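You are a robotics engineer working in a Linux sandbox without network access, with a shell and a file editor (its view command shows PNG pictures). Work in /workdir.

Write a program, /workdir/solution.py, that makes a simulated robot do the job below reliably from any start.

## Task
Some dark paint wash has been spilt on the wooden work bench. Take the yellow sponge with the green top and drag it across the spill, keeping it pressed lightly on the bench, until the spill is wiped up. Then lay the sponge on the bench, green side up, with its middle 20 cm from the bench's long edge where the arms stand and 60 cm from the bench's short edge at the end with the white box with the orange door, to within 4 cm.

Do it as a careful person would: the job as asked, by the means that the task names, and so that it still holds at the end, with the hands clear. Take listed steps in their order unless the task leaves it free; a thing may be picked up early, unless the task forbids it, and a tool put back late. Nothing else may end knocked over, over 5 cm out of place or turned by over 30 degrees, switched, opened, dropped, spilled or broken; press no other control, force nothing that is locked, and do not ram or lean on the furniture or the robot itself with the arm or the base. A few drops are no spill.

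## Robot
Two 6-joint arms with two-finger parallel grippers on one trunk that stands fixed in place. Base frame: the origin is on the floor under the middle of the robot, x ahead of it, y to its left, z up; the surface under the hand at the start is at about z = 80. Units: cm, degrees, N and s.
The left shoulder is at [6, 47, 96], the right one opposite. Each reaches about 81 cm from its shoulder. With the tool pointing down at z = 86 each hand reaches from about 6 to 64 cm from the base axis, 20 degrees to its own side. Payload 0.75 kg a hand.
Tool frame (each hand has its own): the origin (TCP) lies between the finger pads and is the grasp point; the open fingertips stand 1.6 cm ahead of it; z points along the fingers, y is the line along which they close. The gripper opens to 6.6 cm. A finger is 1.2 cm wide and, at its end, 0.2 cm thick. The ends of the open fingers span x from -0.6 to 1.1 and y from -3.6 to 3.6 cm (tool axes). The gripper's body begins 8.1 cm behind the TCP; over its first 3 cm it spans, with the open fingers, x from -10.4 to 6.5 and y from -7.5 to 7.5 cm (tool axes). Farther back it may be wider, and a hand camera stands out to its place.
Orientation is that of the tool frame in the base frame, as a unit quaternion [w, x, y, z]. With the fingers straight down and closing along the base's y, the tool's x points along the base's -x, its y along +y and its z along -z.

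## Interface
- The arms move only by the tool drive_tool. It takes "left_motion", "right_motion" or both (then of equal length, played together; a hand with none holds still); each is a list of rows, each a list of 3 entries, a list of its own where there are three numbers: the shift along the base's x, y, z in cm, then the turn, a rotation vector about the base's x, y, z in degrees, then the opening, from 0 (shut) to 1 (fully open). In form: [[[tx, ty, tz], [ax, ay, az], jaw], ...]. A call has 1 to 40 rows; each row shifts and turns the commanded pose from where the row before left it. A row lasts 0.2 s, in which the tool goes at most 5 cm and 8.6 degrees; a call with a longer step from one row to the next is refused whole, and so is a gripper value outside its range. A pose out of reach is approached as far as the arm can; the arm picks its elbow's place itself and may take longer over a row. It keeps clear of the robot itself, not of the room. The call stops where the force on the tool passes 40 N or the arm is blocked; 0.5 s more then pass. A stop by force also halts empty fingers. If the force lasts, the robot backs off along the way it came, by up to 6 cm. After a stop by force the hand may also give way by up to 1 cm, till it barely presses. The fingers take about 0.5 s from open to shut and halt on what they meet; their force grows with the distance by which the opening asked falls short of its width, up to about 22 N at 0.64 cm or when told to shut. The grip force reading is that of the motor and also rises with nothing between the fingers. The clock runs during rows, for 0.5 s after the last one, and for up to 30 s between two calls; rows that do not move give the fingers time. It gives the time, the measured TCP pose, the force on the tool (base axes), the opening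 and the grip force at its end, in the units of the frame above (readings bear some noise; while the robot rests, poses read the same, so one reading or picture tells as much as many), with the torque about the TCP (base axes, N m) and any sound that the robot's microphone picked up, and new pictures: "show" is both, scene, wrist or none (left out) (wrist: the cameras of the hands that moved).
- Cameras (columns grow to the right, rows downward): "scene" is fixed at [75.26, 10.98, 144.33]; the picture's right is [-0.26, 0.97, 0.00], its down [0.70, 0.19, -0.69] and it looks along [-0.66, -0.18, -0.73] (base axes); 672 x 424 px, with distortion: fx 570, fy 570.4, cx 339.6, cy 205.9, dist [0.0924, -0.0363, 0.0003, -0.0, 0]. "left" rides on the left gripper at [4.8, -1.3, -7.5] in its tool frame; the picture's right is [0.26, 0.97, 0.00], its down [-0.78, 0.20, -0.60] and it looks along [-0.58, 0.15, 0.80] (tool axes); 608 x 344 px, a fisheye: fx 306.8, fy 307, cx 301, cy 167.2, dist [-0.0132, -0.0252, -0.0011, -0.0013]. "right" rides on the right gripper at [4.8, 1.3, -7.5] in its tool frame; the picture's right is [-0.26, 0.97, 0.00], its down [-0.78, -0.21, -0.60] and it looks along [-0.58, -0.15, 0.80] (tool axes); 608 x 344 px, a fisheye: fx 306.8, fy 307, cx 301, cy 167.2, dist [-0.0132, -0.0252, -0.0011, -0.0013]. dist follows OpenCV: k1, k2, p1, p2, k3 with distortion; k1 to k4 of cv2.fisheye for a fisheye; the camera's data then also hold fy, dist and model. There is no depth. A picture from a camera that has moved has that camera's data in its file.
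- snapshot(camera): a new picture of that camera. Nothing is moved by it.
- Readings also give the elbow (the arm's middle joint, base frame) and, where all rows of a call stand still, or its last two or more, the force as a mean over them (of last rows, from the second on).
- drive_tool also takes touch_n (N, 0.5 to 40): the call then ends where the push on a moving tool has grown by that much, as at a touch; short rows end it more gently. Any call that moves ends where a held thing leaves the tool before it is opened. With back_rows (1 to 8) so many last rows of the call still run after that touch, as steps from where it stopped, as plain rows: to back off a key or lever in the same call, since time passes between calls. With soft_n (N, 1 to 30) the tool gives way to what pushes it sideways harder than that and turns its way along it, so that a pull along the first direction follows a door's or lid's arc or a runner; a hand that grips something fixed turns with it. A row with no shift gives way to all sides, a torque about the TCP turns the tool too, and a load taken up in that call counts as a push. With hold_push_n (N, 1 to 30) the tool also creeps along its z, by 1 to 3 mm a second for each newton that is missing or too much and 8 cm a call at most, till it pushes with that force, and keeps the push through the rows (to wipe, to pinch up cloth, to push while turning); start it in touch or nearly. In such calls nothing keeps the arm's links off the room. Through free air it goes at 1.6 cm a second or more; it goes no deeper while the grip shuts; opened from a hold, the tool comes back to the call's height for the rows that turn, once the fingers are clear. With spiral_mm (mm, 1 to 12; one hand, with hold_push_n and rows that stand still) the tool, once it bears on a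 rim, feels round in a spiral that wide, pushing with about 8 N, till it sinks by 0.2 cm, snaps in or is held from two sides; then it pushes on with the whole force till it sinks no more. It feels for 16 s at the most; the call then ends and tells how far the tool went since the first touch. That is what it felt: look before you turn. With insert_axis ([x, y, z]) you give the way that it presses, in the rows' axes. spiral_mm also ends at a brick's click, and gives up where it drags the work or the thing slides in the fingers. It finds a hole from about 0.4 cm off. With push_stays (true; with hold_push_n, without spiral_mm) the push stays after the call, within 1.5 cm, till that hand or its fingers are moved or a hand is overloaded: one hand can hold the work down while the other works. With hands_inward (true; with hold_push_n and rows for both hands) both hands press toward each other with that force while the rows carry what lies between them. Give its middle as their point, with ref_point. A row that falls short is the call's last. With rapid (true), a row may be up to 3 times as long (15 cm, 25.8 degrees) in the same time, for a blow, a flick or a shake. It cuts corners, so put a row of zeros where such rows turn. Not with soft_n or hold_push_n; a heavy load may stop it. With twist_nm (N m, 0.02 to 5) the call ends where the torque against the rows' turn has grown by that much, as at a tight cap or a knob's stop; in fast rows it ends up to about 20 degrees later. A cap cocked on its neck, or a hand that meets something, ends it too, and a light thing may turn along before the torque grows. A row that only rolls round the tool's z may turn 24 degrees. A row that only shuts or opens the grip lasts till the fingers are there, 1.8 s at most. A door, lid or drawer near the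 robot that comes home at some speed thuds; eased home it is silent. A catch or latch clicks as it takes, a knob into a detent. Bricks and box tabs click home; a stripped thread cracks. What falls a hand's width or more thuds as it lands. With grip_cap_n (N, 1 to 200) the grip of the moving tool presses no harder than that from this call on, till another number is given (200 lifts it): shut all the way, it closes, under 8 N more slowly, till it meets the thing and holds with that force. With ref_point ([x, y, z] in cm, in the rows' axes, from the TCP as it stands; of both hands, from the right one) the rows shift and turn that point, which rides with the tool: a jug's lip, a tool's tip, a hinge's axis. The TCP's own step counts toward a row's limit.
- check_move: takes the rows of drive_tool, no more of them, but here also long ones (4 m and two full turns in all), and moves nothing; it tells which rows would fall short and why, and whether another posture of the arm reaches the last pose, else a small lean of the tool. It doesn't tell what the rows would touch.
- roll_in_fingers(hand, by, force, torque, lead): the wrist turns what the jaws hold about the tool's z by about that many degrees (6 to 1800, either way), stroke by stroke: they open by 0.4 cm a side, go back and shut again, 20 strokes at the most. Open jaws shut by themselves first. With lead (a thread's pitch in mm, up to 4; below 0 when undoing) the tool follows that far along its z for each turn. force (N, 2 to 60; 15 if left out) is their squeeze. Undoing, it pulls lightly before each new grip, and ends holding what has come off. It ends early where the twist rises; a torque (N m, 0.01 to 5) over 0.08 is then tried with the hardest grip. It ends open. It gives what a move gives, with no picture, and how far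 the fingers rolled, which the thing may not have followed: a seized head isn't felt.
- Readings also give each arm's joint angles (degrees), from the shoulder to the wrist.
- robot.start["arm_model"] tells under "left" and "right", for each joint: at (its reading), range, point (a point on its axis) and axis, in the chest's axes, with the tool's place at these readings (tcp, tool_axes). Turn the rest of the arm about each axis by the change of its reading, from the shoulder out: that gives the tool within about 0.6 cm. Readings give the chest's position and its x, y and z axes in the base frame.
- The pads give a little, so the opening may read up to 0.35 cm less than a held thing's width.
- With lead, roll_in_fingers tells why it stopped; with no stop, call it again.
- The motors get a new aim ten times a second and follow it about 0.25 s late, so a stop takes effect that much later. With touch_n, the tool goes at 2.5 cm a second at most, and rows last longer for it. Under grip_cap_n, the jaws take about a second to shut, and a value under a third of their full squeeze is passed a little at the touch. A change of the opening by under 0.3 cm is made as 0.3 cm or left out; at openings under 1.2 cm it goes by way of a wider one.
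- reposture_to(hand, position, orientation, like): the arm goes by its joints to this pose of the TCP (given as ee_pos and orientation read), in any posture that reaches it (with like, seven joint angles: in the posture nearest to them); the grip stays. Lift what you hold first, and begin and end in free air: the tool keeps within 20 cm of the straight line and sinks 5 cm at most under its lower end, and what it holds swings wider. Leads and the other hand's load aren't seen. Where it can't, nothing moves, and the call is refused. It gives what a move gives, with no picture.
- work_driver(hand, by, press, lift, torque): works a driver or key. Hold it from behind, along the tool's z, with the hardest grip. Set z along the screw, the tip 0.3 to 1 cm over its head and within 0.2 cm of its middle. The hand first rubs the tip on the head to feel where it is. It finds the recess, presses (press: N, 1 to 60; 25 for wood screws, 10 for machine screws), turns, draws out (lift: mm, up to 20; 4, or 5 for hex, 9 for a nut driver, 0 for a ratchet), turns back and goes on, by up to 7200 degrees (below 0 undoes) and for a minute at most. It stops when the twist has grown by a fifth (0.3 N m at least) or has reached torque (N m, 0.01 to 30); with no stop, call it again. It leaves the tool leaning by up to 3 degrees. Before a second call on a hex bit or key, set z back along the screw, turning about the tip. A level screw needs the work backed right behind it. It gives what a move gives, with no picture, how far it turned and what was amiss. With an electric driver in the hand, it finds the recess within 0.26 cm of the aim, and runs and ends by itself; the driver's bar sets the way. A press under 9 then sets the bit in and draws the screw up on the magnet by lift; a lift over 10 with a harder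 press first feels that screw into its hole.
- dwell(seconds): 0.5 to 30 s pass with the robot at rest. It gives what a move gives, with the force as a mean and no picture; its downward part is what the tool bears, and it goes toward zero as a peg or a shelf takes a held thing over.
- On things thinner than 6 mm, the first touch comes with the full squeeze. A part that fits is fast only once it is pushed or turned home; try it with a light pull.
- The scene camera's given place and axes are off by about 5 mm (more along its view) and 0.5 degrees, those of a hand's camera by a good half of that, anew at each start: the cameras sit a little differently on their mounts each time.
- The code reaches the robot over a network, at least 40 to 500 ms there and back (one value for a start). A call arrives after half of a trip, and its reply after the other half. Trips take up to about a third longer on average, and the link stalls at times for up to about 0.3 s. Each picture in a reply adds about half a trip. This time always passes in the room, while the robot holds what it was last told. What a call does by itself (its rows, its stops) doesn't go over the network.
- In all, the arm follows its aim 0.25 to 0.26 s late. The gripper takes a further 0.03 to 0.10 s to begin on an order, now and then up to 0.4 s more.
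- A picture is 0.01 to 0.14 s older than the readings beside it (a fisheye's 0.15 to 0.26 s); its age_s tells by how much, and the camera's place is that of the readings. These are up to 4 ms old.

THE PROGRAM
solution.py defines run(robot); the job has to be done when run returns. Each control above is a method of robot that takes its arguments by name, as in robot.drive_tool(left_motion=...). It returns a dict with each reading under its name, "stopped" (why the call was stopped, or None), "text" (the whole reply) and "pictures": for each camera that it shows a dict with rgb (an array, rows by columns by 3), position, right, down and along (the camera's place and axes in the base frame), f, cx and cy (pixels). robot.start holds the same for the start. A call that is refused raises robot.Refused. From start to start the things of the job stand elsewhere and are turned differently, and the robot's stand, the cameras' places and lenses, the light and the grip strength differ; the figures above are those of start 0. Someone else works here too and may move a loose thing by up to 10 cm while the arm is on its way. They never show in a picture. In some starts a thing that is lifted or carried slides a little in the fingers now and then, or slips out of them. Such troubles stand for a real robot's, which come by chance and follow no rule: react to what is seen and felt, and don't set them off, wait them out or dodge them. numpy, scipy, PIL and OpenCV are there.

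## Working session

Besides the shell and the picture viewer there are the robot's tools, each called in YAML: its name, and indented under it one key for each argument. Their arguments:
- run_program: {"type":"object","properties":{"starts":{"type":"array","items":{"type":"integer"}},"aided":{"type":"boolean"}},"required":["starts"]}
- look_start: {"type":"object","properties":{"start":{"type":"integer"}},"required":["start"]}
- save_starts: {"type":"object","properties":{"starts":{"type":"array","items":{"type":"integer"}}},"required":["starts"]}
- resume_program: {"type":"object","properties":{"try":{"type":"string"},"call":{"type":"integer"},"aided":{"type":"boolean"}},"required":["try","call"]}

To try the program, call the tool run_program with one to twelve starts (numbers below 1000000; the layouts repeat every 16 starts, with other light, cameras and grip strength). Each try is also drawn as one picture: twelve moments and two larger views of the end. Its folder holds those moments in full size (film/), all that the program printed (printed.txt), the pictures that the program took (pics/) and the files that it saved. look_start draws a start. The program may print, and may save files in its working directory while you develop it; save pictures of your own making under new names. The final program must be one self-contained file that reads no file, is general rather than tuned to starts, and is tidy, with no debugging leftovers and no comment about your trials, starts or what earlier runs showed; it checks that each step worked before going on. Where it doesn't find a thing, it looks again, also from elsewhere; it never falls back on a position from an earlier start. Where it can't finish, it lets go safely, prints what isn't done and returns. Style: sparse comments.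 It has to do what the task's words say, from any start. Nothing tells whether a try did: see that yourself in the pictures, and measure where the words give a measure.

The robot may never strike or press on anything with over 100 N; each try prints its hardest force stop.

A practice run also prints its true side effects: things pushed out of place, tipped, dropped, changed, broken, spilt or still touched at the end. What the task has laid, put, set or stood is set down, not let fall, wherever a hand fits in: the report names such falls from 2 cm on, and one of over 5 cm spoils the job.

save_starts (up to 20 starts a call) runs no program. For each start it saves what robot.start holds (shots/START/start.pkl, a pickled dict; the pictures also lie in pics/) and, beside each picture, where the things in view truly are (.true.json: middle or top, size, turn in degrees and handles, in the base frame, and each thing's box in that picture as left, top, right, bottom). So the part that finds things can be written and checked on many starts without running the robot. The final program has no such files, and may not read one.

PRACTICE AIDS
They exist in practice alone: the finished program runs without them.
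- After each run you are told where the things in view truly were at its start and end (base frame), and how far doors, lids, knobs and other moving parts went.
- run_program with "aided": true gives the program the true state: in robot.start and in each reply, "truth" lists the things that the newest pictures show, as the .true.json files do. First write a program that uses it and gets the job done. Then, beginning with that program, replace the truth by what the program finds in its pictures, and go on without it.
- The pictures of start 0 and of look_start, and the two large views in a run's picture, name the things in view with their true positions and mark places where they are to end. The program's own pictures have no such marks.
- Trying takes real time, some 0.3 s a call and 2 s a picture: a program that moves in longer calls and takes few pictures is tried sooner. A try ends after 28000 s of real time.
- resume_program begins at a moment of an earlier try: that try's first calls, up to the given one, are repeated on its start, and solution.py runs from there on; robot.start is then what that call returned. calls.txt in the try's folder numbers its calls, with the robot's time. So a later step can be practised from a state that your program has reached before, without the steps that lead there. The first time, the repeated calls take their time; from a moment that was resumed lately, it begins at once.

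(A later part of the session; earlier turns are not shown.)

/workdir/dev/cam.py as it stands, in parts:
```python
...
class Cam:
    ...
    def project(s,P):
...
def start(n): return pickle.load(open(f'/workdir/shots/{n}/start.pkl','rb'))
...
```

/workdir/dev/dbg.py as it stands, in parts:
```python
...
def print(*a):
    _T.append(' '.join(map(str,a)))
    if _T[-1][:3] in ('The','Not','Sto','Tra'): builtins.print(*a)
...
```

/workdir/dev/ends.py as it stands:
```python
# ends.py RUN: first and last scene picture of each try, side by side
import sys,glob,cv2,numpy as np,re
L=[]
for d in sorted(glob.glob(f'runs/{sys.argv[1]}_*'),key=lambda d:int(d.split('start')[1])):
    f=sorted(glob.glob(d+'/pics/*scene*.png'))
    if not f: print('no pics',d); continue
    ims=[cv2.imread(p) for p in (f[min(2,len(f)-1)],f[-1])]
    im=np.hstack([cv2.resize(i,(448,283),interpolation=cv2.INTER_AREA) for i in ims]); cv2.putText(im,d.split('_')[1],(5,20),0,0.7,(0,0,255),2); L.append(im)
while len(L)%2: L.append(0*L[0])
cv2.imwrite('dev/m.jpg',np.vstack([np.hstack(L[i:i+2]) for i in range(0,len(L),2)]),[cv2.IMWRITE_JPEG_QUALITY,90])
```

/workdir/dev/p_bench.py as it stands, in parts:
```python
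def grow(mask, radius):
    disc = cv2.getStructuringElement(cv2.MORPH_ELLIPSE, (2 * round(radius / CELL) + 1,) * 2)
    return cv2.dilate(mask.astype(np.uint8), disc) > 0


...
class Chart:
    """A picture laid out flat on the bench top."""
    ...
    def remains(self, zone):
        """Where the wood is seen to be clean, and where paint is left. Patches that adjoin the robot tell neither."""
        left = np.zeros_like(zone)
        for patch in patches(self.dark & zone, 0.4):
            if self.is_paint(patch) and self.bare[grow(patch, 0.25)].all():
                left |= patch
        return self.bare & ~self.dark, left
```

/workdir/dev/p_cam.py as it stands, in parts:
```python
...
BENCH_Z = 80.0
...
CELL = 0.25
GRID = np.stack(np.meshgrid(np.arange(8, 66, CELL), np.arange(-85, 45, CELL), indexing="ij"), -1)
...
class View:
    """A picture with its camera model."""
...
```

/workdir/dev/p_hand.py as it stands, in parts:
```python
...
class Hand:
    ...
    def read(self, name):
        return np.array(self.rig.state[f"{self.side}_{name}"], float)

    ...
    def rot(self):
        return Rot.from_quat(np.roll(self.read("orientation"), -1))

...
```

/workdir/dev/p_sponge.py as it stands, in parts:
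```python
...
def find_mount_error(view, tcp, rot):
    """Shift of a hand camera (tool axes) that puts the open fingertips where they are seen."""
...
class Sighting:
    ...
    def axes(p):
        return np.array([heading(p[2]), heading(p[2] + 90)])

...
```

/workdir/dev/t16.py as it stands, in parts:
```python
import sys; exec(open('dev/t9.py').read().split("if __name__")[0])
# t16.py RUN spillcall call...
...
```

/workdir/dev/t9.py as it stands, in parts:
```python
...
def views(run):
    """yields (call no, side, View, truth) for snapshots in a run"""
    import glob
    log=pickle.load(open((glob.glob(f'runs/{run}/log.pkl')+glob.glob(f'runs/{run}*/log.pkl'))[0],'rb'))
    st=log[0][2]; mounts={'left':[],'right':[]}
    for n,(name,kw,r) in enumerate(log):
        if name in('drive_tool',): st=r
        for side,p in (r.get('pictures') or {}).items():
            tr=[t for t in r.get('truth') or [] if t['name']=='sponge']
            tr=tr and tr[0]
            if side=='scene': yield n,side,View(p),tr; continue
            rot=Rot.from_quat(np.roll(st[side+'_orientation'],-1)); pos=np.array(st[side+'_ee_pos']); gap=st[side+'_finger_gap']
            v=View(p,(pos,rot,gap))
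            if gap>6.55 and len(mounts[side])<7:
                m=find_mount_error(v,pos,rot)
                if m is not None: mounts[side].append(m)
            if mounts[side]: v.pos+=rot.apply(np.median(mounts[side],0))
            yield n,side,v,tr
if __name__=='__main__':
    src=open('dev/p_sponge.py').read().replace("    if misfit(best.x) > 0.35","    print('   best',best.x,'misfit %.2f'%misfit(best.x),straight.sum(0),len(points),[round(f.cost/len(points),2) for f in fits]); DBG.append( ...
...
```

run_program:
  starts: [100,101,102,103,104,105,106,107,108,109,110,111]

```text
start 100: the program ran to its end; ended at 125 s after 81 calls; force stops 0; side effects: none; picture: runs/023_start100/film.png
truly, at the start (base frame, cm): sponge middle [29.6, 5.1, 81.6], turned 39.0 degrees; bench front strip top [35.0, 60.0, 80.0], turned -90.0 degrees; grey brick panel middle [55.0, -19.5, 80.5], turned -93.0 degrees; miniature cushion middle [51.0, 17.5, 80.4], turned -86.0 degrees; white brick panel middle [54.5, -6.0, 80.5], turned -88.0 degrees; miniature log middle [52.9, 11.0, 80.7], turned -90.0 degrees; miniature log middle [53.2, 7.9, 80.7], turned -90.0 degrees; log dish middle [53.5, 8.5, 80.7], turned -90.0 degrees; miniature log middle [53.8, 9.8, 80.7], turned -90.0 degrees; miniature log middle [54.1, 6.2, 80.7], turned -90.0 degrees; miniature cushion middle [53.8, 21.6, 80.4], turned -55.0 degrees; stirring stick middle [52.5, -36.0, 80.1], turned -84.0 degrees; miniature cushion middle [50.4, 27.4, 80.4], turned -122.0 degrees; blue glue brush middle [58.1, -31.8, 80.4], turned -92.0 degrees; miniature book middle [58.0, 13.6, 80.2], turned -55.0 degrees; miniature book middle [58.6, 16.3, 80.2], turned -80.0 degrees
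truly, at the end (base frame, cm): sponge middle [41.9, 5.8, 81.6], turned 58.0 degrees; miniature cushion middle [50.4, 27.4, 80.4], turned -122.0 degrees; stirring stick middle [52.5, -36.0, 80.1], turned -84.0 degrees; miniature cushion middle [53.2, 30.8, 80.4], turned -78.0 degrees; mixing cup middle [55.0, -49.0, 82.5], turned -90.0 degrees; miniature cushion middle [53.8, 21.6, 80.4], turned -55.0 degrees; miniature cushion middle [51.0, 17.5, 80.4], turned -86.0 degrees; blue glue brush middle [58.1, -31.8, 80.4], turned -92.0 degrees; miniature potted palm middle [58.0, 25.0, 81.1], turned -70.0 degrees; grey brick panel middle [55.0, -19.5, 80.5], turned -93.0 degrees; red paint brush middle [61.4, -31.3, 80.4], turned -86.0 degrees; miniature console table middle [64.0, 30.0, 81.8], turned -88.0 degrees; miniature book middle [58.0, 19.0, 80.2], turned -105.0 degrees; miniature log middle [52.9, 11.0, 80.7], turned -90.0 degrees; brush water jar middle [66.0, -45.0, 84.2], turned -90.0 degrees; miniature book middle [58.6, 16.3, 80.2], turned -80.0 degrees
The spill is wiped up.
The sponge lies at its place.

start 101: the program ran to its end; ended at 96 s after 78 calls; force stops 0; side effects: none; picture: runs/023_start101/film.png
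truly, at the start (base frame, cm): sponge middle [39.2, 5.1, 81.6], turned 52.0 degrees; bench front strip top [35.0, 65.0, 80.0], turned -90.0 degrees; miniature log middle [52.9, 16.0, 80.7], turned -90.0 degrees; miniature cushion middle [51.0, 22.5, 80.4], turned -86.0 degrees; miniature log middle [53.2, 12.9, 80.7], turned -90.0 degrees; miniature log middle [53.8, 14.8, 80.7], turned -90.0 degrees; log dish middle [53.5, 13.5, 80.7], turned -90.0 degrees; miniature log middle [54.1, 11.2, 80.7], turned -90.0 degrees; miniature cushion middle [53.8, 26.6, 80.4], turned -55.0 degrees; miniature cushion middle [50.4, 32.4, 80.4], turned -122.0 degrees; miniature book middle [58.0, 18.6, 80.2], turned -55.0 degrees; white brick panel middle [54.5, -1.0, 80.5], turned -88.0 degrees; miniature book middle [58.6, 21.3, 80.2], turned -80.0 degrees; miniature book middle [58.0, 24.0, 80.2], turned -105.0 degrees; grey brick panel middle [55.0, -14.5, 80.5], turned -93.0 degrees; miniature potted palm middle [58.0, 30.0, 81.1], turned -70.0 degrees
truly, at the end (base frame, cm): sponge middle [41.2, 10.4, 81.6], turned 135.0 degrees; miniature cushion middle [50.4, 32.4, 80.4], turned -122.0 degrees; stirring stick middle [52.5, -31.0, 80.1], turned -84.0 degrees; mixing cup middle [55.0, -44.0, 82.5], turned -90.0 degrees; miniature cushion middle [51.0, 22.5, 80.4], turned -86.0 degrees; miniature cushion middle [53.8, 26.6, 80.4], turned -55.0 degrees; miniature potted palm middle [58.0, 30.0, 81.1], turned -70.0 degrees; blue glue brush middle [58.1, -26.8, 80.4], turned -92.0 degrees; miniature log middle [52.9, 16.0, 80.7], turned -90.0 degrees; miniature book middle [58.0, 24.0, 80.2], turned -105.0 degrees; red paint brush middle [61.4, -26.3, 80.4], turned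 -86.0 degrees; miniature console table middle [64.0, 35.0, 81.8], turned -88.0 degrees; grey brick panel middle [55.0, -14.5, 80.5], turned -93.0 degrees; miniature book middle [58.6, 21.3, 80.2], turned -80.0 degrees; log dish middle [53.5, 13.5, 80.7], turned -90.0 degrees; brush water jar middle [66.0, -40.0, 84.2], turned -90.0 degrees
truly, parts that move: curing box door turns from 0 (shut) to 115 (open) degrees: 0 at the start, 0 to 0 on the way, 0 at the end; curing box start button slides from 0 (shut) to 3 (open) mm: -0 at the start, -0 to -0 on the way, -0 at the end
The spill is wiped up.
The sponge lies at its place.

start 102: the program ran to its end; ended at 115 s after 74 calls; force stops 0; side effects: none; picture: runs/023_start102/film.png
truly, at the start (base frame, cm): sponge middle [29.3, 25.5, 81.6], turned -130.0 degrees; bench front strip top [35.0, 70.0, 80.0], turned -90.0 degrees; miniature cushion middle [51.0, 27.5, 80.4], turned -86.0 degrees; miniature cushion middle [50.4, 37.4, 80.4], turned -122.0 degrees; miniature cushion middle [53.8, 31.6, 80.4], turned -55.0 degrees; miniature log middle [52.9, 21.0, 80.7], turned -90.0 degrees; miniature log middle [53.8, 19.8, 80.7], turned -90.0 degrees; miniature cushion middle [53.2, 40.8, 80.4], turned -78.0 degrees; miniature log middle [53.2, 17.9, 80.7], turned -90.0 degrees; log dish middle [53.5, 18.5, 80.7], turned -90.0 degrees; miniature potted palm middle [58.0, 35.0, 81.1], turned -70.0 degrees; miniature log middle [54.1, 16.2, 80.7], turned -90.0 degrees; miniature book middle [58.0, 29.0, 80.2], turned -105.0 degrees; white brick panel middle [54.5, 4.0, 80.5], turned -88.0 degrees; grey brick panel middle [55.0, -9.5, 80.5], turned -93.0 degrees; miniature book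 middle [58.0, 23.6, 80.2], turned -55.0 degrees
truly, at the end (base frame, cm): sponge middle [40.4, 14.1, 81.6], turned -47.0 degrees; miniature cushion middle [50.4, 37.4, 80.4], turned -122.0 degrees; mixing cup middle [55.0, -39.0, 82.5], turned -90.0 degrees; miniature cushion middle [51.0, 27.5, 80.4], turned -86.0 degrees; miniature cushion middle [53.2, 40.8, 80.4], turned -78.0 degrees; miniature cushion middle [53.8, 31.6, 80.4], turned -55.0 degrees; stirring stick middle [52.5, -26.0, 80.1], turned -84.0 degrees; miniature potted palm middle [58.0, 35.0, 81.1], turned -70.0 degrees; miniature log middle [52.9, 21.0, 80.7], turned -90.0 degrees; miniature book middle [58.0, 29.0, 80.2], turned -105.0 degrees; miniature log middle [53.8, 19.8, 80.7], turned -90.0 degrees; log dish middle [53.5, 18.5, 80.7], turned -90.0 degrees; miniature log middle [53.2, 17.9, 80.7], turned -90.0 degrees; miniature book middle [58.6, 26.3, 80.2], turned -80.0 degrees; miniature book middle [58.0, 23.6, 80.2], turned -55.0 degrees; blue glue brush middle [58.1, -21.8, 80.4], turned -92.0 degrees
The spill is wiped up.
The sponge lies at its place.

start 103: the program ran to its end; ended at 97 s after 78 calls; force stops 0; side effects: none; picture: runs/023_start103/film.png
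truly, at the start (base frame, cm): sponge middle [30.7, -1.0, 81.6], turned 15.0 degrees; bench front strip top [40.0, 60.0, 80.0], turned -90.0 degrees; miniature cushion middle [56.0, 17.5, 80.4], turned -86.0 degrees; grey brick panel middle [60.0, -19.5, 80.5], turned -93.0 degrees; miniature log middle [57.9, 11.0, 80.7], turned -90.0 degrees; miniature log middle [58.2, 7.9, 80.7], turned -90.0 degrees; miniature log middle [58.8, 9.8, 80.7], turned -90.0 degrees; log dish middle [58.5, 8.5, 80.7], turned -90.0 degrees; miniature log middle [59.1, 6.2, 80.7], turned -90.0 degrees; miniature cushion middle [55.4, 27.4, 80.4], turned -122.0 degrees; miniature cushion middle [58.8, 21.6, 80.4], turned -55.0 degrees; white brick panel middle [59.5, -6.0, 80.5], turned -88.0 degrees; stirring stick middle [57.5, -36.0, 80.1], turned -84.0 degrees; blue glue brush middle [63.1, -31.8, 80.4], turned -92.0 degrees; miniature book middle [63.0, 13.6, 80.2], turned -55.0 degrees; miniature book middle [63.0, 19.0, 80.2], turned -105.0 degrees
truly, at the end (base frame, cm): sponge middle [46.1, 4.5, 81.6], turned 50.0 degrees; miniature cushion middle [55.4, 27.4, 80.4], turned -122.0 degrees; stirring stick middle [57.5, -36.0, 80.1], turned -84.0 degrees; miniature cushion middle [58.2, 30.8, 80.4], turned -78.0 degrees; mixing cup middle [60.0, -49.0, 82.5], turned -90.0 degrees; miniature cushion middle [56.0, 17.5, 80.4], turned -86.0 degrees; miniature cushion middle [58.8, 21.6, 80.4], turned -55.0 degrees; blue glue brush middle [63.1, -31.8, 80.4], turned -92.0 degrees; miniature potted palm middle [63.0, 25.0, 81.1], turned -70.0 degrees; grey brick panel middle [60.0, -19.5, 80.5], turned -93.0 degrees; red paint brush middle [66.4, -31.3, 80.4], turned -86.0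 degrees; miniature book middle [63.0, 19.0, 80.2], turned -105.0 degrees; miniature log middle [57.9, 11.0, 80.7], turned -90.0 degrees; miniature console table middle [69.0, 30.0, 81.8], turned -88.0 degrees
The spill is wiped up.
The sponge lies at its place.

start 104: the program ran to its end; ended at 125 s after 90 calls; force stops 0; side effects: none; picture: runs/023_start104/film.png
truly, at the start (base frame, cm): sponge middle [45.3, 21.7, 81.6], turned 99.0 degrees; bench front strip top [40.0, 70.0, 80.0], turned -90.0 degrees; miniature cushion middle [56.0, 27.5, 80.4], turned -86.0 degrees; miniature log middle [57.9, 21.0, 80.7], turned -90.0 degrees; miniature log middle [58.2, 17.9, 80.7], turned -90.0 degrees; miniature log middle [58.8, 19.8, 80.7], turned -90.0 degrees; log dish middle [58.5, 18.5, 80.7], turned -90.0 degrees; miniature log middle [59.1, 16.2, 80.7], turned -90.0 degrees; miniature cushion middle [55.4, 37.4, 80.4], turned -122.0 degrees; miniature cushion middle [58.8, 31.6, 80.4], turned -55.0 degrees; miniature book middle [63.0, 23.6, 80.2], turned -55.0 degrees; miniature book middle [63.0, 29.0, 80.2], turned -105.0 degrees; miniature book middle [63.6, 26.3, 80.2], turned -80.0 degrees; miniature cushion middle [58.2, 40.8, 80.4], turned -78.0 degrees; miniature potted palm middle [63.0, 35.0, 81.1], turned -70.0 degrees; white brick panel middle [59.5, 4.0, 80.5], turned -88.0 degrees
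truly, at the end (base frame, cm): sponge middle [44.7, 15.2, 81.6], turned 145.0 degrees; bench front strip top [40.0, 70.0, 80.0], turned -90.0 degrees; miniature cushion middle [55.4, 37.4, 80.4], turned -122.0 degrees; miniature cushion middle [56.0, 27.5, 80.4], turned -86.0 degrees; mixing cup middle [60.0, -39.0, 82.5], turned -90.0 degrees; miniature cushion middle [58.2, 40.8, 80.4], turned -78.0 degrees; stirring stick middle [57.5, -26.0, 80.1], turned -84.0 degrees; miniature cushion middle [58.8, 31.6, 80.4], turned -55.0 degrees; miniature log middle [57.9, 21.0, 80.7], turned -90.0 degrees; miniature potted palm middle [63.0, 35.0, 81.1], turned -70.0 degrees; miniature log middle [58.8, 19.8, 80.7], turned -90.0 degrees; miniature log middle [58.2, 17.9, 80.7], turned -90.0 degrees; log dish middle [58.5, 18.5, 80.7], turned -90.0 degrees; miniature book middle [63.0, 29.0, 80.2], turned -105.0 degrees; miniature book middle [63.6, 26.3, 80.2], turned -80.0 degrees; blue glue brush middle [63.1, -21.8, 80.4], turned -92.0 degrees
The spill is wiped up.
The sponge lies at its place.

start 105: the program ran to its end; ended at 110 s after 78 calls; force stops 0; side effects: none; picture: runs/023_start105/film.png
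truly, at the start (base frame, cm): sponge middle [26.7, 18.0, 81.6], turned -158.0 degrees; bench front strip top [35.0, 65.0, 80.0], turned -90.0 degrees; white brick panel middle [54.5, -1.0, 80.5], turned -88.0 degrees; grey brick panel middle [55.0, -14.5, 80.5], turned -93.0 degrees; miniature log middle [54.1, 11.2, 80.7], turned -90.0 degrees; miniature log middle [53.2, 12.9, 80.7], turned -90.0 degrees; log dish middle [53.5, 13.5, 80.7], turned -90.0 degrees; miniature log middle [53.8, 14.8, 80.7], turned -90.0 degrees; miniature log middle [52.9, 16.0, 80.7], turned -90.0 degrees; miniature cushion middle [51.0, 22.5, 80.4], turned -86.0 degrees; plywood floor panel middle [66.5, -4.0, 80.4], turned -89.0 degrees; stirring stick middle [52.5, -31.0, 80.1], turned -84.0 degrees; miniature cushion middle [53.8, 26.6, 80.4], turned -55.0 degrees; blue glue brush middle [58.1, -26.8, 80.4], turned -92.0 degrees; miniature cushion middle [50.4, 32.4, 80.4], turned -122.0 degrees; miniature book middle [58.0, 18.6, 80.2], turned -55.0 degrees
truly, at the end (base frame, cm): sponge middle [41.2, 9.5, 81.6], turned 131.0 degrees; miniature cushion middle [50.4, 32.4, 80.4], turned -122.0 degrees; stirring stick middle [52.5, -31.0, 80.1], turned -84.0 degrees; mixing cup middle [55.0, -44.0, 82.5], turned -90.0 degrees; miniature cushion middle [51.0, 22.5, 80.4], turned -86.0 degrees; miniature cushion middle [53.8, 26.6, 80.4], turned -55.0 degrees; blue glue brush middle [58.1, -26.8, 80.4], turned -92.0 degrees; miniature log middle [52.9, 16.0, 80.7], turned -90.0 degrees; miniature book middle [58.0, 24.0, 80.2], turned -105.0 degrees; miniature console table middle [64.0, 35.0, 81.8], turned -88.0 degrees; red paint brush middle [61.4, -26.3, 80.4], turned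 -86.0 degrees; miniature log middle [53.8, 14.8, 80.7], turned -90.0 degrees; grey brick panel middle [55.0, -14.5, 80.5], turned -93.0 degrees; miniature book middle [58.6, 21.3, 80.2], turned -80.0 degrees; log dish middle [53.5, 13.5, 80.7], turned -90.0 degrees; miniature log middle [53.2, 12.9, 80.7], turned -90.0 degrees
The spill is wiped up.
The sponge lies at its place.

start 106: the program ran to its end; ended at 110 s after 77 calls; force stops 0; side effects: none; picture: runs/023_start106/film.png
truly, at the start (base frame, cm): sponge middle [28.7, 5.8, 81.6], turned 12.0 degrees; bench front strip top [35.0, 60.0, 80.0], turned -90.0 degrees; grey brick panel middle [55.0, -19.5, 80.5], turned -93.0 degrees; miniature cushion middle [51.0, 17.5, 80.4], turned -86.0 degrees; miniature log middle [52.9, 11.0, 80.7], turned -90.0 degrees; miniature log middle [53.2, 7.9, 80.7], turned -90.0 degrees; white brick panel middle [54.5, -6.0, 80.5], turned -88.0 degrees; miniature log middle [53.8, 9.8, 80.7], turned -90.0 degrees; log dish middle [53.5, 8.5, 80.7], turned -90.0 degrees; miniature log middle [54.1, 6.2, 80.7], turned -90.0 degrees; miniature cushion middle [53.8, 21.6, 80.4], turned -55.0 degrees; miniature cushion middle [50.4, 27.4, 80.4], turned -122.0 degrees; stirring stick middle [52.5, -36.0, 80.1], turned -84.0 degrees; blue glue brush middle [58.1, -31.8, 80.4], turned -92.0 degrees; miniature book middle [58.0, 13.6, 80.2], turned -55.0 degrees; miniature book middle [58.6, 16.3, 80.2], turned -80.0 degrees
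truly, at the end (base frame, cm): sponge middle [41.9, 5.1, 81.6], turned 55.0 degrees; bench front strip top [35.0, 60.0, 80.0], turned -90.0 degrees; miniature cushion middle [50.4, 27.4, 80.4], turned -122.0 degrees; stirring stick middle [52.5, -36.0, 80.1], turned -84.0 degrees; miniature cushion middle [53.2, 30.8, 80.4], turned -78.0 degrees; mixing cup middle [55.0, -49.0, 82.5], turned -90.0 degrees; miniature cushion middle [53.8, 21.6, 80.4], turned -55.0 degrees; miniature cushion middle [51.0, 17.5, 80.4], turned -86.0 degrees; blue glue brush middle [58.1, -31.8, 80.4], turned -92.0 degrees; miniature potted palm middle [58.0, 25.0, 81.1], turned -70.0 degrees; grey brick panel middle [55.0, -19.5, 80.5], turned -93.0 degrees; red paint brush middle [61.4, -31.3, 80.4], turned -86.0 degrees; miniature console table middle [64.0, 30.0, 81.8], turned -88.0 degrees; miniature book middle [58.0, 19.0, 80.2], turned -105.0 degrees; miniature log middle [52.9, 11.0, 80.7], turned -90.0 degrees; brush water jar middle [66.0, -45.0, 84.2], turned -90.0 degrees
The spill is wiped up.
The sponge lies at its place.

start 107: the program ran to its end; ended at 91 s after 78 calls; force stops 0; side effects: none; picture: runs/023_start107/film.png
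truly, at the start (base frame, cm): sponge middle [29.4, 13.6, 81.6], turned -8.0 degrees; bench front strip top [35.0, 65.0, 80.0], turned -90.0 degrees; miniature cushion middle [51.0, 22.5, 80.4], turned -86.0 degrees; miniature cushion middle [50.4, 32.4, 80.4], turned -122.0 degrees; miniature log middle [52.9, 16.0, 80.7], turned -90.0 degrees; miniature cushion middle [53.8, 26.6, 80.4], turned -55.0 degrees; miniature log middle [53.8, 14.8, 80.7], turned -90.0 degrees; miniature log middle [53.2, 12.9, 80.7], turned -90.0 degrees; log dish middle [53.5, 13.5, 80.7], turned -90.0 degrees; miniature cushion middle [53.2, 35.8, 80.4], turned -78.0 degrees; miniature log middle [54.1, 11.2, 80.7], turned -90.0 degrees; miniature potted palm middle [58.0, 30.0, 81.1], turned -70.0 degrees; miniature book middle [58.0, 24.0, 80.2], turned -105.0 degrees; miniature book middle [58.0, 18.6, 80.2], turned -55.0 degrees; miniature book middle [58.6, 21.3, 80.2], turned -80.0 degrees; white brick panel middle [54.5, -1.0, 80.5], turned -88.0 degrees
truly, at the end (base frame, cm): sponge middle [40.5, 8.9, 81.6], turned -52.0 degrees; stirring stick middle [52.5, -31.0, 80.1], turned -84.0 degrees; mixing cup middle [55.0, -44.0, 82.5], turned -90.0 degrees; miniature cushion middle [51.0, 22.5, 80.4], turned -86.0 degrees; miniature cushion middle [53.8, 26.6, 80.4], turned -55.0 degrees; blue glue brush middle [58.1, -26.8, 80.4], turned -92.0 degrees; miniature log middle [52.9, 16.0, 80.7], turned -90.0 degrees; miniature book middle [58.0, 24.0, 80.2], turned -105.0 degrees; miniature log middle [53.8, 14.8, 80.7], turned -90.0 degrees; miniature book middle [58.6, 21.3, 80.2], turned -80.0 degrees; red paint brush middle [61.4, -26.3, 80.4], turned -86.0 degrees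; log dish middle [53.5, 13.5, 80.7], turned -90.0 degrees; grey brick panel middle [55.0, -14.5, 80.5], turned -93.0 degrees; miniature log middle [53.2, 12.9, 80.7], turned -90.0 degrees; miniature book middle [58.0, 18.6, 80.2], turned -55.0 degrees; brush water jar middle [66.0, -40.0, 84.2], turned -90.0 degrees
The spill is wiped up.
The sponge lies at its place.

start 108: the program ran to its end; ended at 232 s after 186 calls; force stops 0; side effects: none; picture: runs/023_start108/film.png
truly, at the start (base frame, cm): sponge middle [41.0, 13.0, 81.6], turned -26.0 degrees; bench front strip top [35.0, 65.0, 80.0], turned -90.0 degrees; grey brick panel middle [55.0, -14.5, 80.5], turned -93.0 degrees; white brick panel middle [54.5, -1.0, 80.5], turned -88.0 degrees; stirring stick middle [52.5, -31.0, 80.1], turned -84.0 degrees; blue glue brush middle [58.1, -26.8, 80.4], turned -92.0 degrees; miniature log middle [54.1, 11.2, 80.7], turned -90.0 degrees; miniature log middle [53.2, 12.9, 80.7], turned -90.0 degrees; miniature cushion middle [51.0, 22.5, 80.4], turned -86.0 degrees; log dish middle [53.5, 13.5, 80.7], turned -90.0 degrees; miniature log middle [52.9, 16.0, 80.7], turned -90.0 degrees; red paint brush middle [61.4, -26.3, 80.4], turned -86.0 degrees; miniature log middle [53.8, 14.8, 80.7], turned -90.0 degrees; miniature cushion middle [50.4, 32.4, 80.4], turned -122.0 degrees; miniature cushion middle [53.8, 26.6, 80.4], turned -55.0 degrees; plywood floor panel middle [66.5, -4.0, 80.4], turned -89.0 degrees
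truly, at the end (base frame, cm): sponge middle [40.2, 11.3, 81.6], turned -119.0 degrees; miniature cushion middle [50.4, 32.4, 80.4], turned -122.0 degrees; stirring stick middle [52.5, -31.0, 80.1], turned -84.0 degrees; mixing cup middle [55.0, -44.0, 82.5], turned -90.0 degrees; miniature cushion middle [51.0, 22.5, 80.4], turned -86.0 degrees; miniature cushion middle [53.8, 26.6, 80.4], turned -55.0 degrees; miniature potted palm middle [58.0, 30.0, 81.1], turned -70.0 degrees; blue glue brush middle [58.1, -26.8, 80.4], turned -92.0 degrees; miniature log middle [52.9, 16.0, 80.7], turned -90.0 degrees; miniature book middle [58.0, 24.0, 80.2], turned -105.0 degrees; miniature log middle [53.8, 14.8, 80.7], turned -90.0 degrees; miniature console table middle [64.0, 35.0, 81.8], turned -88.0 degrees; miniature book middle [58.6, 21.3, 80.2], turned -80.0 degrees; log dish middle [53.5, 13.5, 80.7], turned -90.0 degrees; miniature log middle [53.2, 12.9, 80.7], turned -90.0 degrees; red paint brush middle [61.4, -26.3, 80.4], turned -86.0 degrees
The spill is wiped up.
The sponge lies at its place.

start 109: the program ran to its end; ended at 103 s after 89 calls; force stops 0; side effects: none; picture: runs/023_start109/film.png
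truly, at the start (base frame, cm): sponge middle [36.6, 12.4, 81.6], turned -44.0 degrees; bench front strip top [35.0, 65.0, 80.0], turned -90.0 degrees; miniature cushion middle [51.0, 22.5, 80.4], turned -86.0 degrees; miniature log middle [52.9, 16.0, 80.7], turned -90.0 degrees; miniature log middle [53.2, 12.9, 80.7], turned -90.0 degrees; white brick panel middle [54.5, -1.0, 80.5], turned -88.0 degrees; miniature log middle [53.8, 14.8, 80.7], turned -90.0 degrees; log dish middle [53.5, 13.5, 80.7], turned -90.0 degrees; grey brick panel middle [55.0, -14.5, 80.5], turned -93.0 degrees; miniature log middle [54.1, 11.2, 80.7], turned -90.0 degrees; miniature cushion middle [50.4, 32.4, 80.4], turned -122.0 degrees; miniature cushion middle [53.8, 26.6, 80.4], turned -55.0 degrees; miniature book middle [58.0, 18.6, 80.2], turned -55.0 degrees; miniature book middle [58.0, 24.0, 80.2], turned -105.0 degrees; miniature book middle [58.6, 21.3, 80.2], turned -80.0 degrees; miniature cushion middle [53.2, 35.8, 80.4], turned -78.0 degrees
truly, at the end (base frame, cm): sponge middle [40.3, 9.6, 81.6], turned -51.0 degrees; miniature cushion middle [50.4, 32.4, 80.4], turned -122.0 degrees; stirring stick middle [52.5, -31.0, 80.1], turned -84.0 degrees; miniature cushion middle [53.2, 35.8, 80.4], turned -78.0 degrees; mixing cup middle [55.0, -44.0, 82.5], turned -90.0 degrees; miniature cushion middle [51.0, 22.5, 80.4], turned -86.0 degrees; miniature cushion middle [53.8, 26.6, 80.4], turned -55.0 degrees; miniature potted palm middle [58.0, 30.0, 81.1], turned -70.0 degrees; blue glue brush middle [58.1, -26.8, 80.4], turned -92.0 degrees; miniature log middle [52.9, 16.0, 80.7], turned -90.0 degrees; miniature book middle [58.0, 24.0, 80.2], turned -105.0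 degrees; miniature console table middle [64.0, 35.0, 81.8], turned -88.0 degrees; miniature log middle [53.8, 14.8, 80.7], turned -90.0 degrees; red paint brush middle [61.4, -26.3, 80.4], turned -86.0 degrees; miniature book middle [58.6, 21.3, 80.2], turned -80.0 degrees; grey brick panel middle [55.0, -14.5, 80.5], turned -93.0 degrees
The spill is wiped up.
The sponge lies at its place.

start 110: the program ran to its end; ended at 93 s after 80 calls; force stops 0; side effects: none; picture: runs/023_start110/film.png
truly, at the start (base frame, cm): sponge middle [44.0, 10.3, 81.6], turned -164.0 degrees; bench front strip top [35.0, 65.0, 80.0], turned -90.0 degrees; grey brick panel middle [55.0, -14.5, 80.5], turned -93.0 degrees; white brick panel middle [54.5, -1.0, 80.5], turned -88.0 degrees; stirring stick middle [52.5, -31.0, 80.1], turned -84.0 degrees; blue glue brush middle [58.1, -26.8, 80.4], turned -92.0 degrees; miniature log middle [52.9, 16.0, 80.7], turned -90.0 degrees; miniature cushion middle [51.0, 22.5, 80.4], turned -86.0 degrees; miniature log middle [53.2, 12.9, 80.7], turned -90.0 degrees; log dish middle [53.5, 13.5, 80.7], turned -90.0 degrees; miniature log middle [53.8, 14.8, 80.7], turned -90.0 degrees; miniature log middle [54.1, 11.2, 80.7], turned -90.0 degrees; red paint brush middle [61.4, -26.3, 80.4], turned -86.0 degrees; grey paint pot lid middle [69.5, -15.0, 85.3], turned -90.0 degrees; dark wash pot lid middle [68.6, -21.6, 85.3], turned -90.0 degrees; miniature cushion middle [53.8, 26.6, 80.4], turned -55.0 degrees
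truly, at the end (base frame, cm): sponge middle [42.0, 9.8, 81.6], turned 136.0 degrees; stirring stick middle [52.5, -31.0, 80.1], turned -84.0 degrees; mixing cup middle [55.0, -44.0, 82.5], turned -90.0 degrees; miniature cushion middle [51.0, 22.5, 80.4], turned -86.0 degrees; miniature cushion middle [53.8, 26.6, 80.4], turned -55.0 degrees; miniature potted palm middle [58.0, 30.0, 81.1], turned -70.0 degrees; blue glue brush middle [58.1, -26.8, 80.4], turned -92.0 degrees; miniature log middle [52.9, 16.0, 80.7], turned -90.0 degrees; miniature book middle [58.0, 24.0, 80.2], turned -105.0 degrees; miniature console table middle [64.0, 35.0, 81.8], turned -88.0 degrees; red paint brush middle [61.4, -26.3, 80.4], turned -86.0 degrees; grey brick panel middle [55.0, -14.5, 80.5], turned -93.0 degrees; miniature book middle [58.6, 21.3, 80.2], turned -80.0 degrees; log dish middle [53.5, 13.5, 80.7], turned -90.0 degrees; miniature book middle [58.0, 18.6, 80.2], turned -55.0 degrees; brush water jar middle [66.0, -40.0, 84.2], turned -90.0 degrees
The spill is wiped up.
The sponge lies at its place.

start 111: the program ran to its end; ended at 93 s after 76 calls; force stops 0; side effects: none; picture: runs/023_start111/film.png
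truly, at the start (base frame, cm): sponge middle [34.5, 11.6, 81.6], turned -10.0 degrees; bench front strip top [35.0, 65.0, 80.0], turned -90.0 degrees; miniature cushion middle [51.0, 22.5, 80.4], turned -86.0 degrees; miniature log middle [52.9, 16.0, 80.7], turned -90.0 degrees; grey brick panel middle [55.0, -14.5, 80.5], turned -93.0 degrees; miniature log middle [53.2, 12.9, 80.7], turned -90.0 degrees; miniature log middle [53.8, 14.8, 80.7], turned -90.0 degrees; log dish middle [53.5, 13.5, 80.7], turned -90.0 degrees; white brick panel middle [54.5, -1.0, 80.5], turned -88.0 degrees; miniature log middle [54.1, 11.2, 80.7], turned -90.0 degrees; miniature cushion middle [53.8, 26.6, 80.4], turned -55.0 degrees; miniature cushion middle [50.4, 32.4, 80.4], turned -122.0 degrees; miniature book middle [58.0, 18.6, 80.2], turned -55.0 degrees; miniature book middle [58.6, 21.3, 80.2], turned -80.0 degrees; miniature book middle [58.0, 24.0, 80.2], turned -105.0 degrees; stirring stick middle [52.5, -31.0, 80.1], turned -84.0 degrees
truly, at the end (base frame, cm): sponge middle [40.7, 9.5, 81.6], turned -50.0 degrees; stirring stick middle [52.5, -31.0, 80.1], turned -84.0 degrees; mixing cup middle [55.0, -44.0, 82.5], turned -90.0 degrees; miniature cushion middle [51.0, 22.5, 80.4], turned -86.0 degrees; miniature cushion middle [53.8, 26.6, 80.4], turned -55.0 degrees; miniature potted palm middle [58.0, 30.0, 81.1], turned -70.0 degrees; blue glue brush middle [58.1, -26.8, 80.4], turned -92.0 degrees; miniature book middle [58.0, 24.0, 80.2], turned -105.0 degrees; miniature log middle [52.9, 16.0, 80.7], turned -90.0 degrees; miniature console table middle [64.0, 35.0, 81.8], turned -88.0 degrees; red paint brush middle [61.4, -26.3, 80.4], turned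 -86.0 degrees; miniature log middle [53.8, 14.8, 80.7], turned -90.0 degrees; grey brick panel middle [55.0, -14.5, 80.5], turned -93.0 degrees; miniature book middle [58.6, 21.3, 80.2], turned -80.0 degrees; log dish middle [53.5, 13.5, 80.7], turned -90.0 degrees; miniature log middle [53.2, 12.9, 80.7], turned -90.0 degrees
The spill is wiped up.
The sponge lies at its place.
```

```bash
cd /workdir; cp solution.py dev/sol_v1.py; python dev/ends.py 023; head -c 900 runs/023_start108/calls.txt; ls runs/023_start108 runs/023_start108/pics | tr '\n' ' ' | sed 's/[0-9]*_[a-z]*.json //g'
```

```text
1 1.9 s drive_tool
2 4.5 s drive_tool
3 4.5 s snapshot
4 5.6 s drive_tool
5 5.6 s snapshot
6 6.5 s drive_tool
7 7.3 s drive_tool
8 8.7 s drive_tool
9 8.7 s snapshot
10 8.8 s snapshot
11 9.1 s snapshot
12 11.8 s drive_tool
13 12.5 s drive_tool
14 12.6 s snapshot
15 13.9 s drive_tool
16 14.6 s drive_tool
17 14.7 s snapshot
18 15.9 s drive_tool
19 16.6 s drive_tool
20 16.7 s snapshot
21 18.1 s drive_tool
22 18.9 s drive_tool
23 19.0 s snapshot
24 20.3 s drive_tool
25 21.0 s drive_tool
26 21.1 s snapshot
27 22.2 s drive_tool
28 22.2 s snapshot
29 23.5 s drive_tool
30 23.6 s snapshot
31 24.7 s drive_tool
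32 24.7 s snapshot
33 25.6 s drive_tool
34 27.3 s drive_tool
35 27.4 s snapshot
36 28.6 s drive_tool
37 29.5 s drive_tool
38 29.6 s snapshot
39 30.9 s drive_tool
40 30.9 s snapshot
41 32.6 s drive_tool
42 34.3 s drive_tool
43 34.4 s snapshot
44 36.5 s drive_tool
45 37.2 s drive_tool
46 37.3 sruns/023_start108: calls.txt film film.png pics printed.txt solution.py  runs/023_start108/pics: 000_left.png 000_right.png 000_scene.png 003_right.png 006_right.png 010_scene.png 011_scene.png 012_scene.png 015_left.png 019_left.png 022_left.png 025_left.png 029_left.png 031_left.png 033_left.png 035_left.png 039_left.png 042_left.png 045_left.png 048_scene.png 051_left.png 054_left.png 057_left.png 059_left.png 066_left.png 068_left.png 071_left.png 103_scene.png 105_right.png 117_left.png 120_left.png 123_left.png 126_scene.png 128_right.png 132_right.png 135_right.png 137_right.png 139_right.png 146_right.png 148_right.png 151_right.png 192_scene.png 194_left.png 205_right.png 209_right.png 213_right.png 216_scene.png 
```

View /workdir/dev/m.jpg

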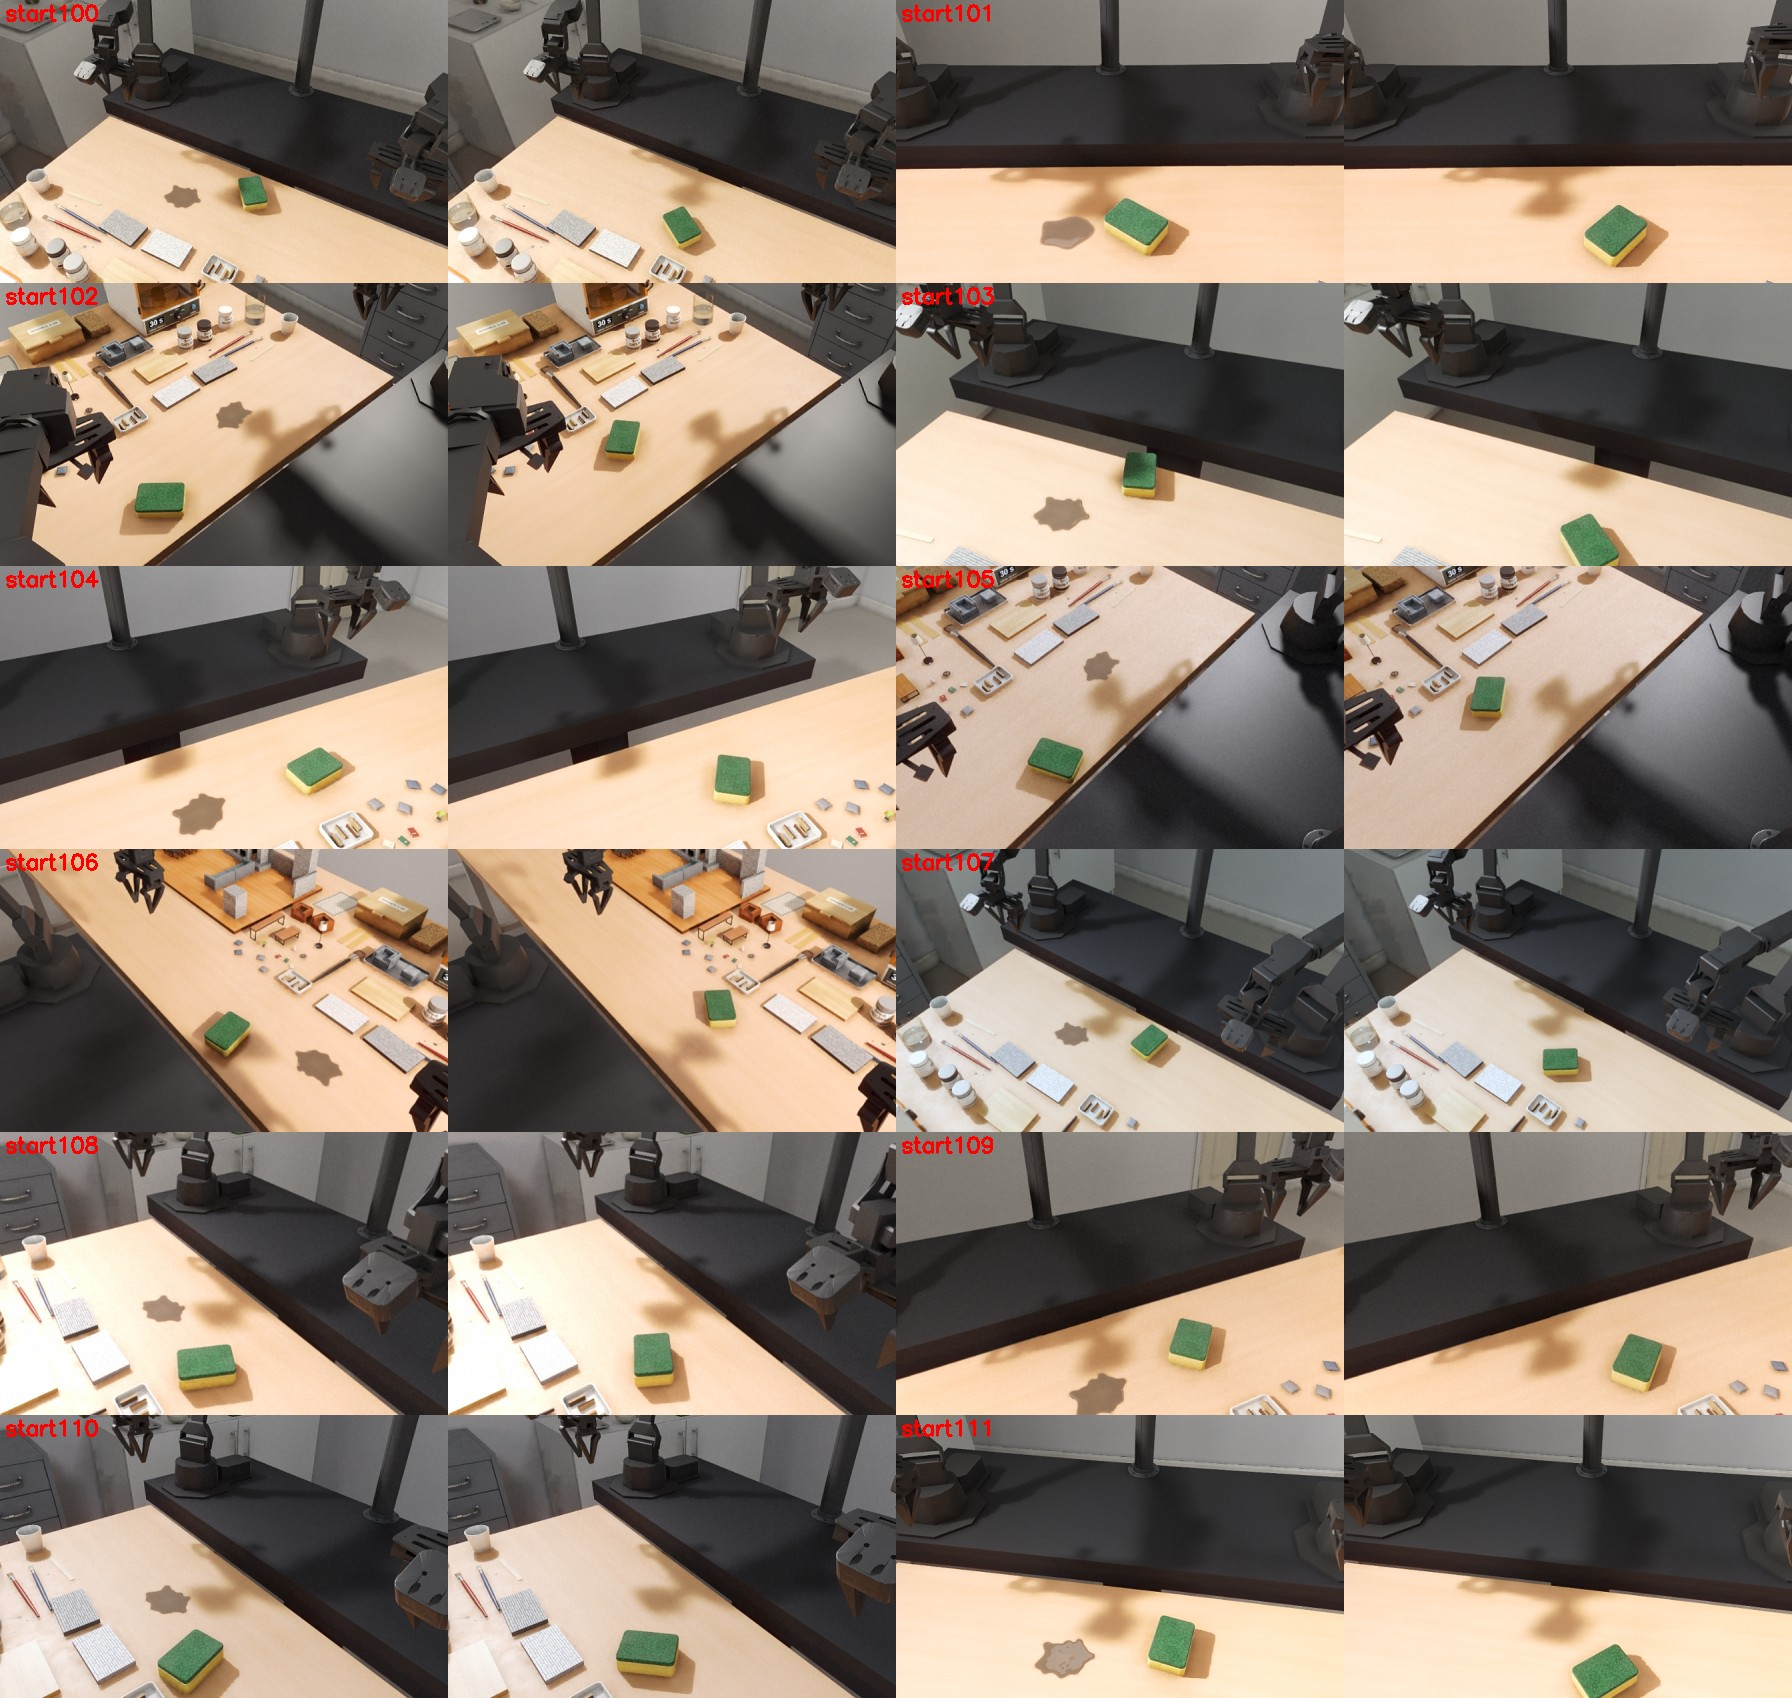

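View /workdir/runs/023_start108/film.png

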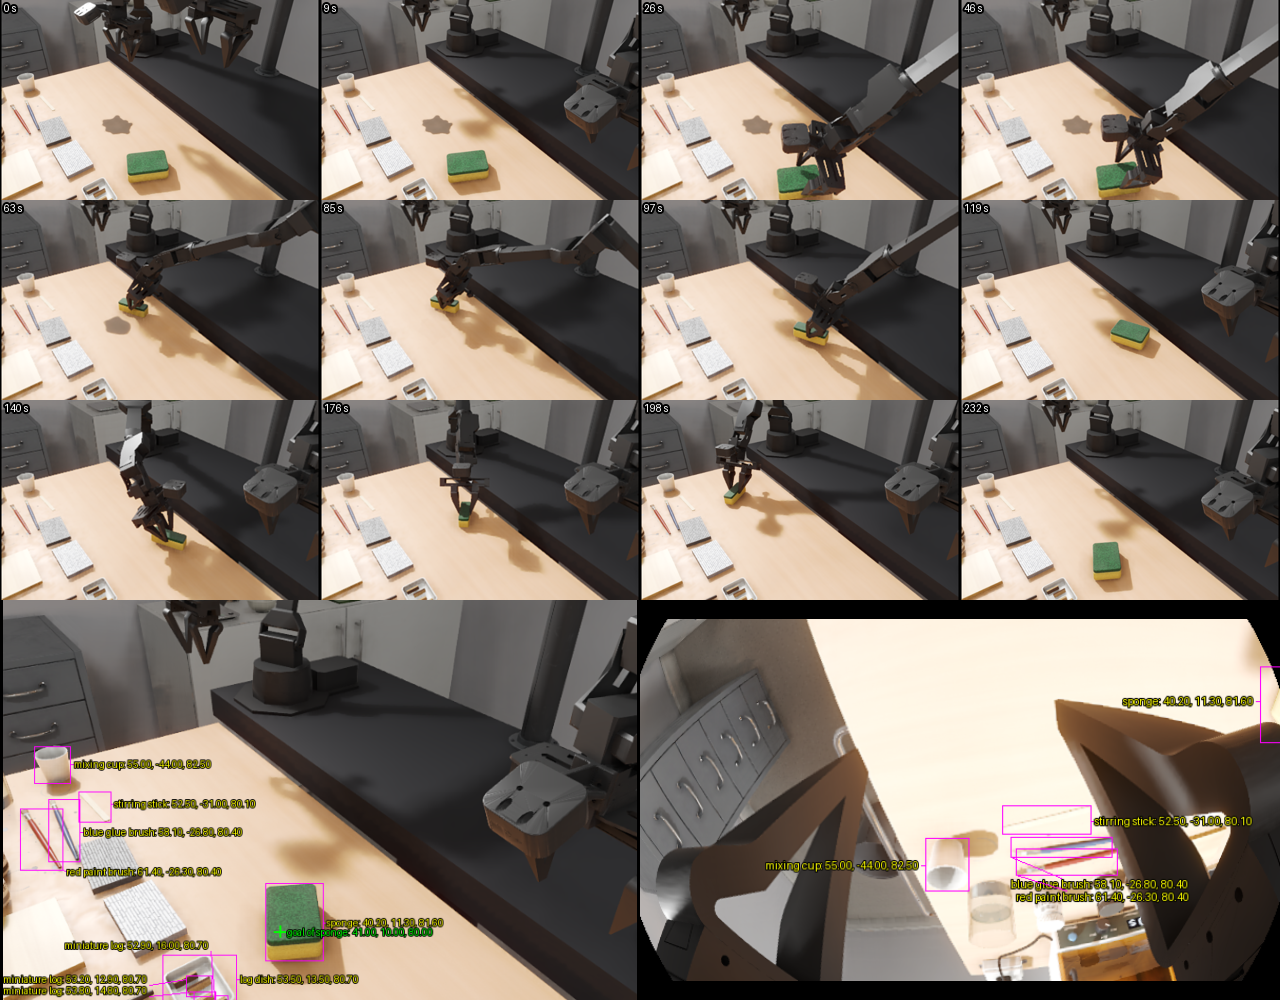

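```bash
cd /workdir; cat runs/023_start108/pics/105_right.json | tr -d ' \n' | cut -c1-600; echo; cat > dev/t22.py <<'E'
# t22.py RUN spillpic pic... (clean-build runs; hand pose rebuilt from the camera's mount)
import sys,json,glob; exec(open('dev/t9.py').read().split("if __name__")[0])
from cam import start
S0=start(0)
def load(run,name):
    f=glob.glob(f'runs/{run}/pics/{name}*.png')[0]; p=json.load(open(f[:-3]+'json')); p['rgb']=cv2.imread(f)[...,::-1].copy()
    side=f[:-4].split('_')[-1]
    if side=='scene': return View(p)
    q=View(S0['pictures'][side]); rot0=Rot.from_quat(np.roll(S0[side+'_orientation'],-1)); off=rot0.inv().apply(q.pos-S0[side+'_ee_pos'])
    v=View(p); rot=Rot.from_matrix(v.axes.T@q.axes@rot0.as_matrix()); pos=v.pos-rot.apply(off)
    v.hand=(pos,rot,6.6); m=find_mount_error(v,pos,rot)
    if m is not None: v.pos+=rot.apply(m)
    return v
if __name__=='__main__':
  run=sys.argv[1]; zone=(GRID[...,0]>23)&(GRID[...,1]>-45)
  spill=Chart(load(run,sys.argv[2])).spill(zone)[0]; c0=np.round((GRID[spill].mean(0)-GRID[0,0])/CELL).astype(int)
  L=[];M=[]
  for n in sys.argv[2:]:
    v=load(run,n); c=Chart(v); clean,left=c.remains(grow(spill,3.5))
    px=v.project(np.dstack([GRID,np.full(GRID.shape[:2],BENCH_Z)])).astype(np.float32)
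    im=cv2.remap(v.rgb[...,::-1].copy(),px,None,cv2.INTER_LINEAR); raw=im.copy(); im[~c.bare]//=3
    im[c.dark]=(255,128,0); im[left]=(0,0,255); im[spill^ndimage.binary_erosion(spill)]=(255,0,255)
    print(n,'clean',clean[spill].mean(),'left',left.sum()*CELL**2, left.any() and np.median(c.ratio[left],0))
    for a,T in ((raw,L),(im,M)):
        a=cv2.resize(a[c0[0]-55:c0[0]+55,c0[1]-55:c0[1]+55],None,fx=3,fy=3,interpolation=cv2.INTER_NEAREST); cv2.putText(a,f'{n}',(5,16),0,0.5,(0,0,255),1); T.append(a)
  cv2.imwrite('dev/m.jpg',np.vstack([np.hstack(L),np.hstack(M)]))
E
python dev/t22.py 023_start108 011 103 105 192 194
```

```text
{"position":[27.49,-16.32,106.51],"right":[-0.5719,0.8203,-0.0031],"down":[0.6566,0.4601,0.5976],"along":[0.4916,0.3397,-0.8018],"f":306.8,"cx":301.0,"cy":167.2,"fy":307.0,"dist":[-0.0132,-0.0252,-0.0011,-0.0013],"model":"fisheye","age_s":0.187}

011 clean 0.002190580503833516 left 56.9375 [0.63 0.6  0.56]
103 clean 1.0 left 0.6875 [0.66 0.76 0.73]
105 clean 1.0 left 0.0 False
192 clean 1.0 left 0.0 False
194 clean 1.0 left 0.0 False
```

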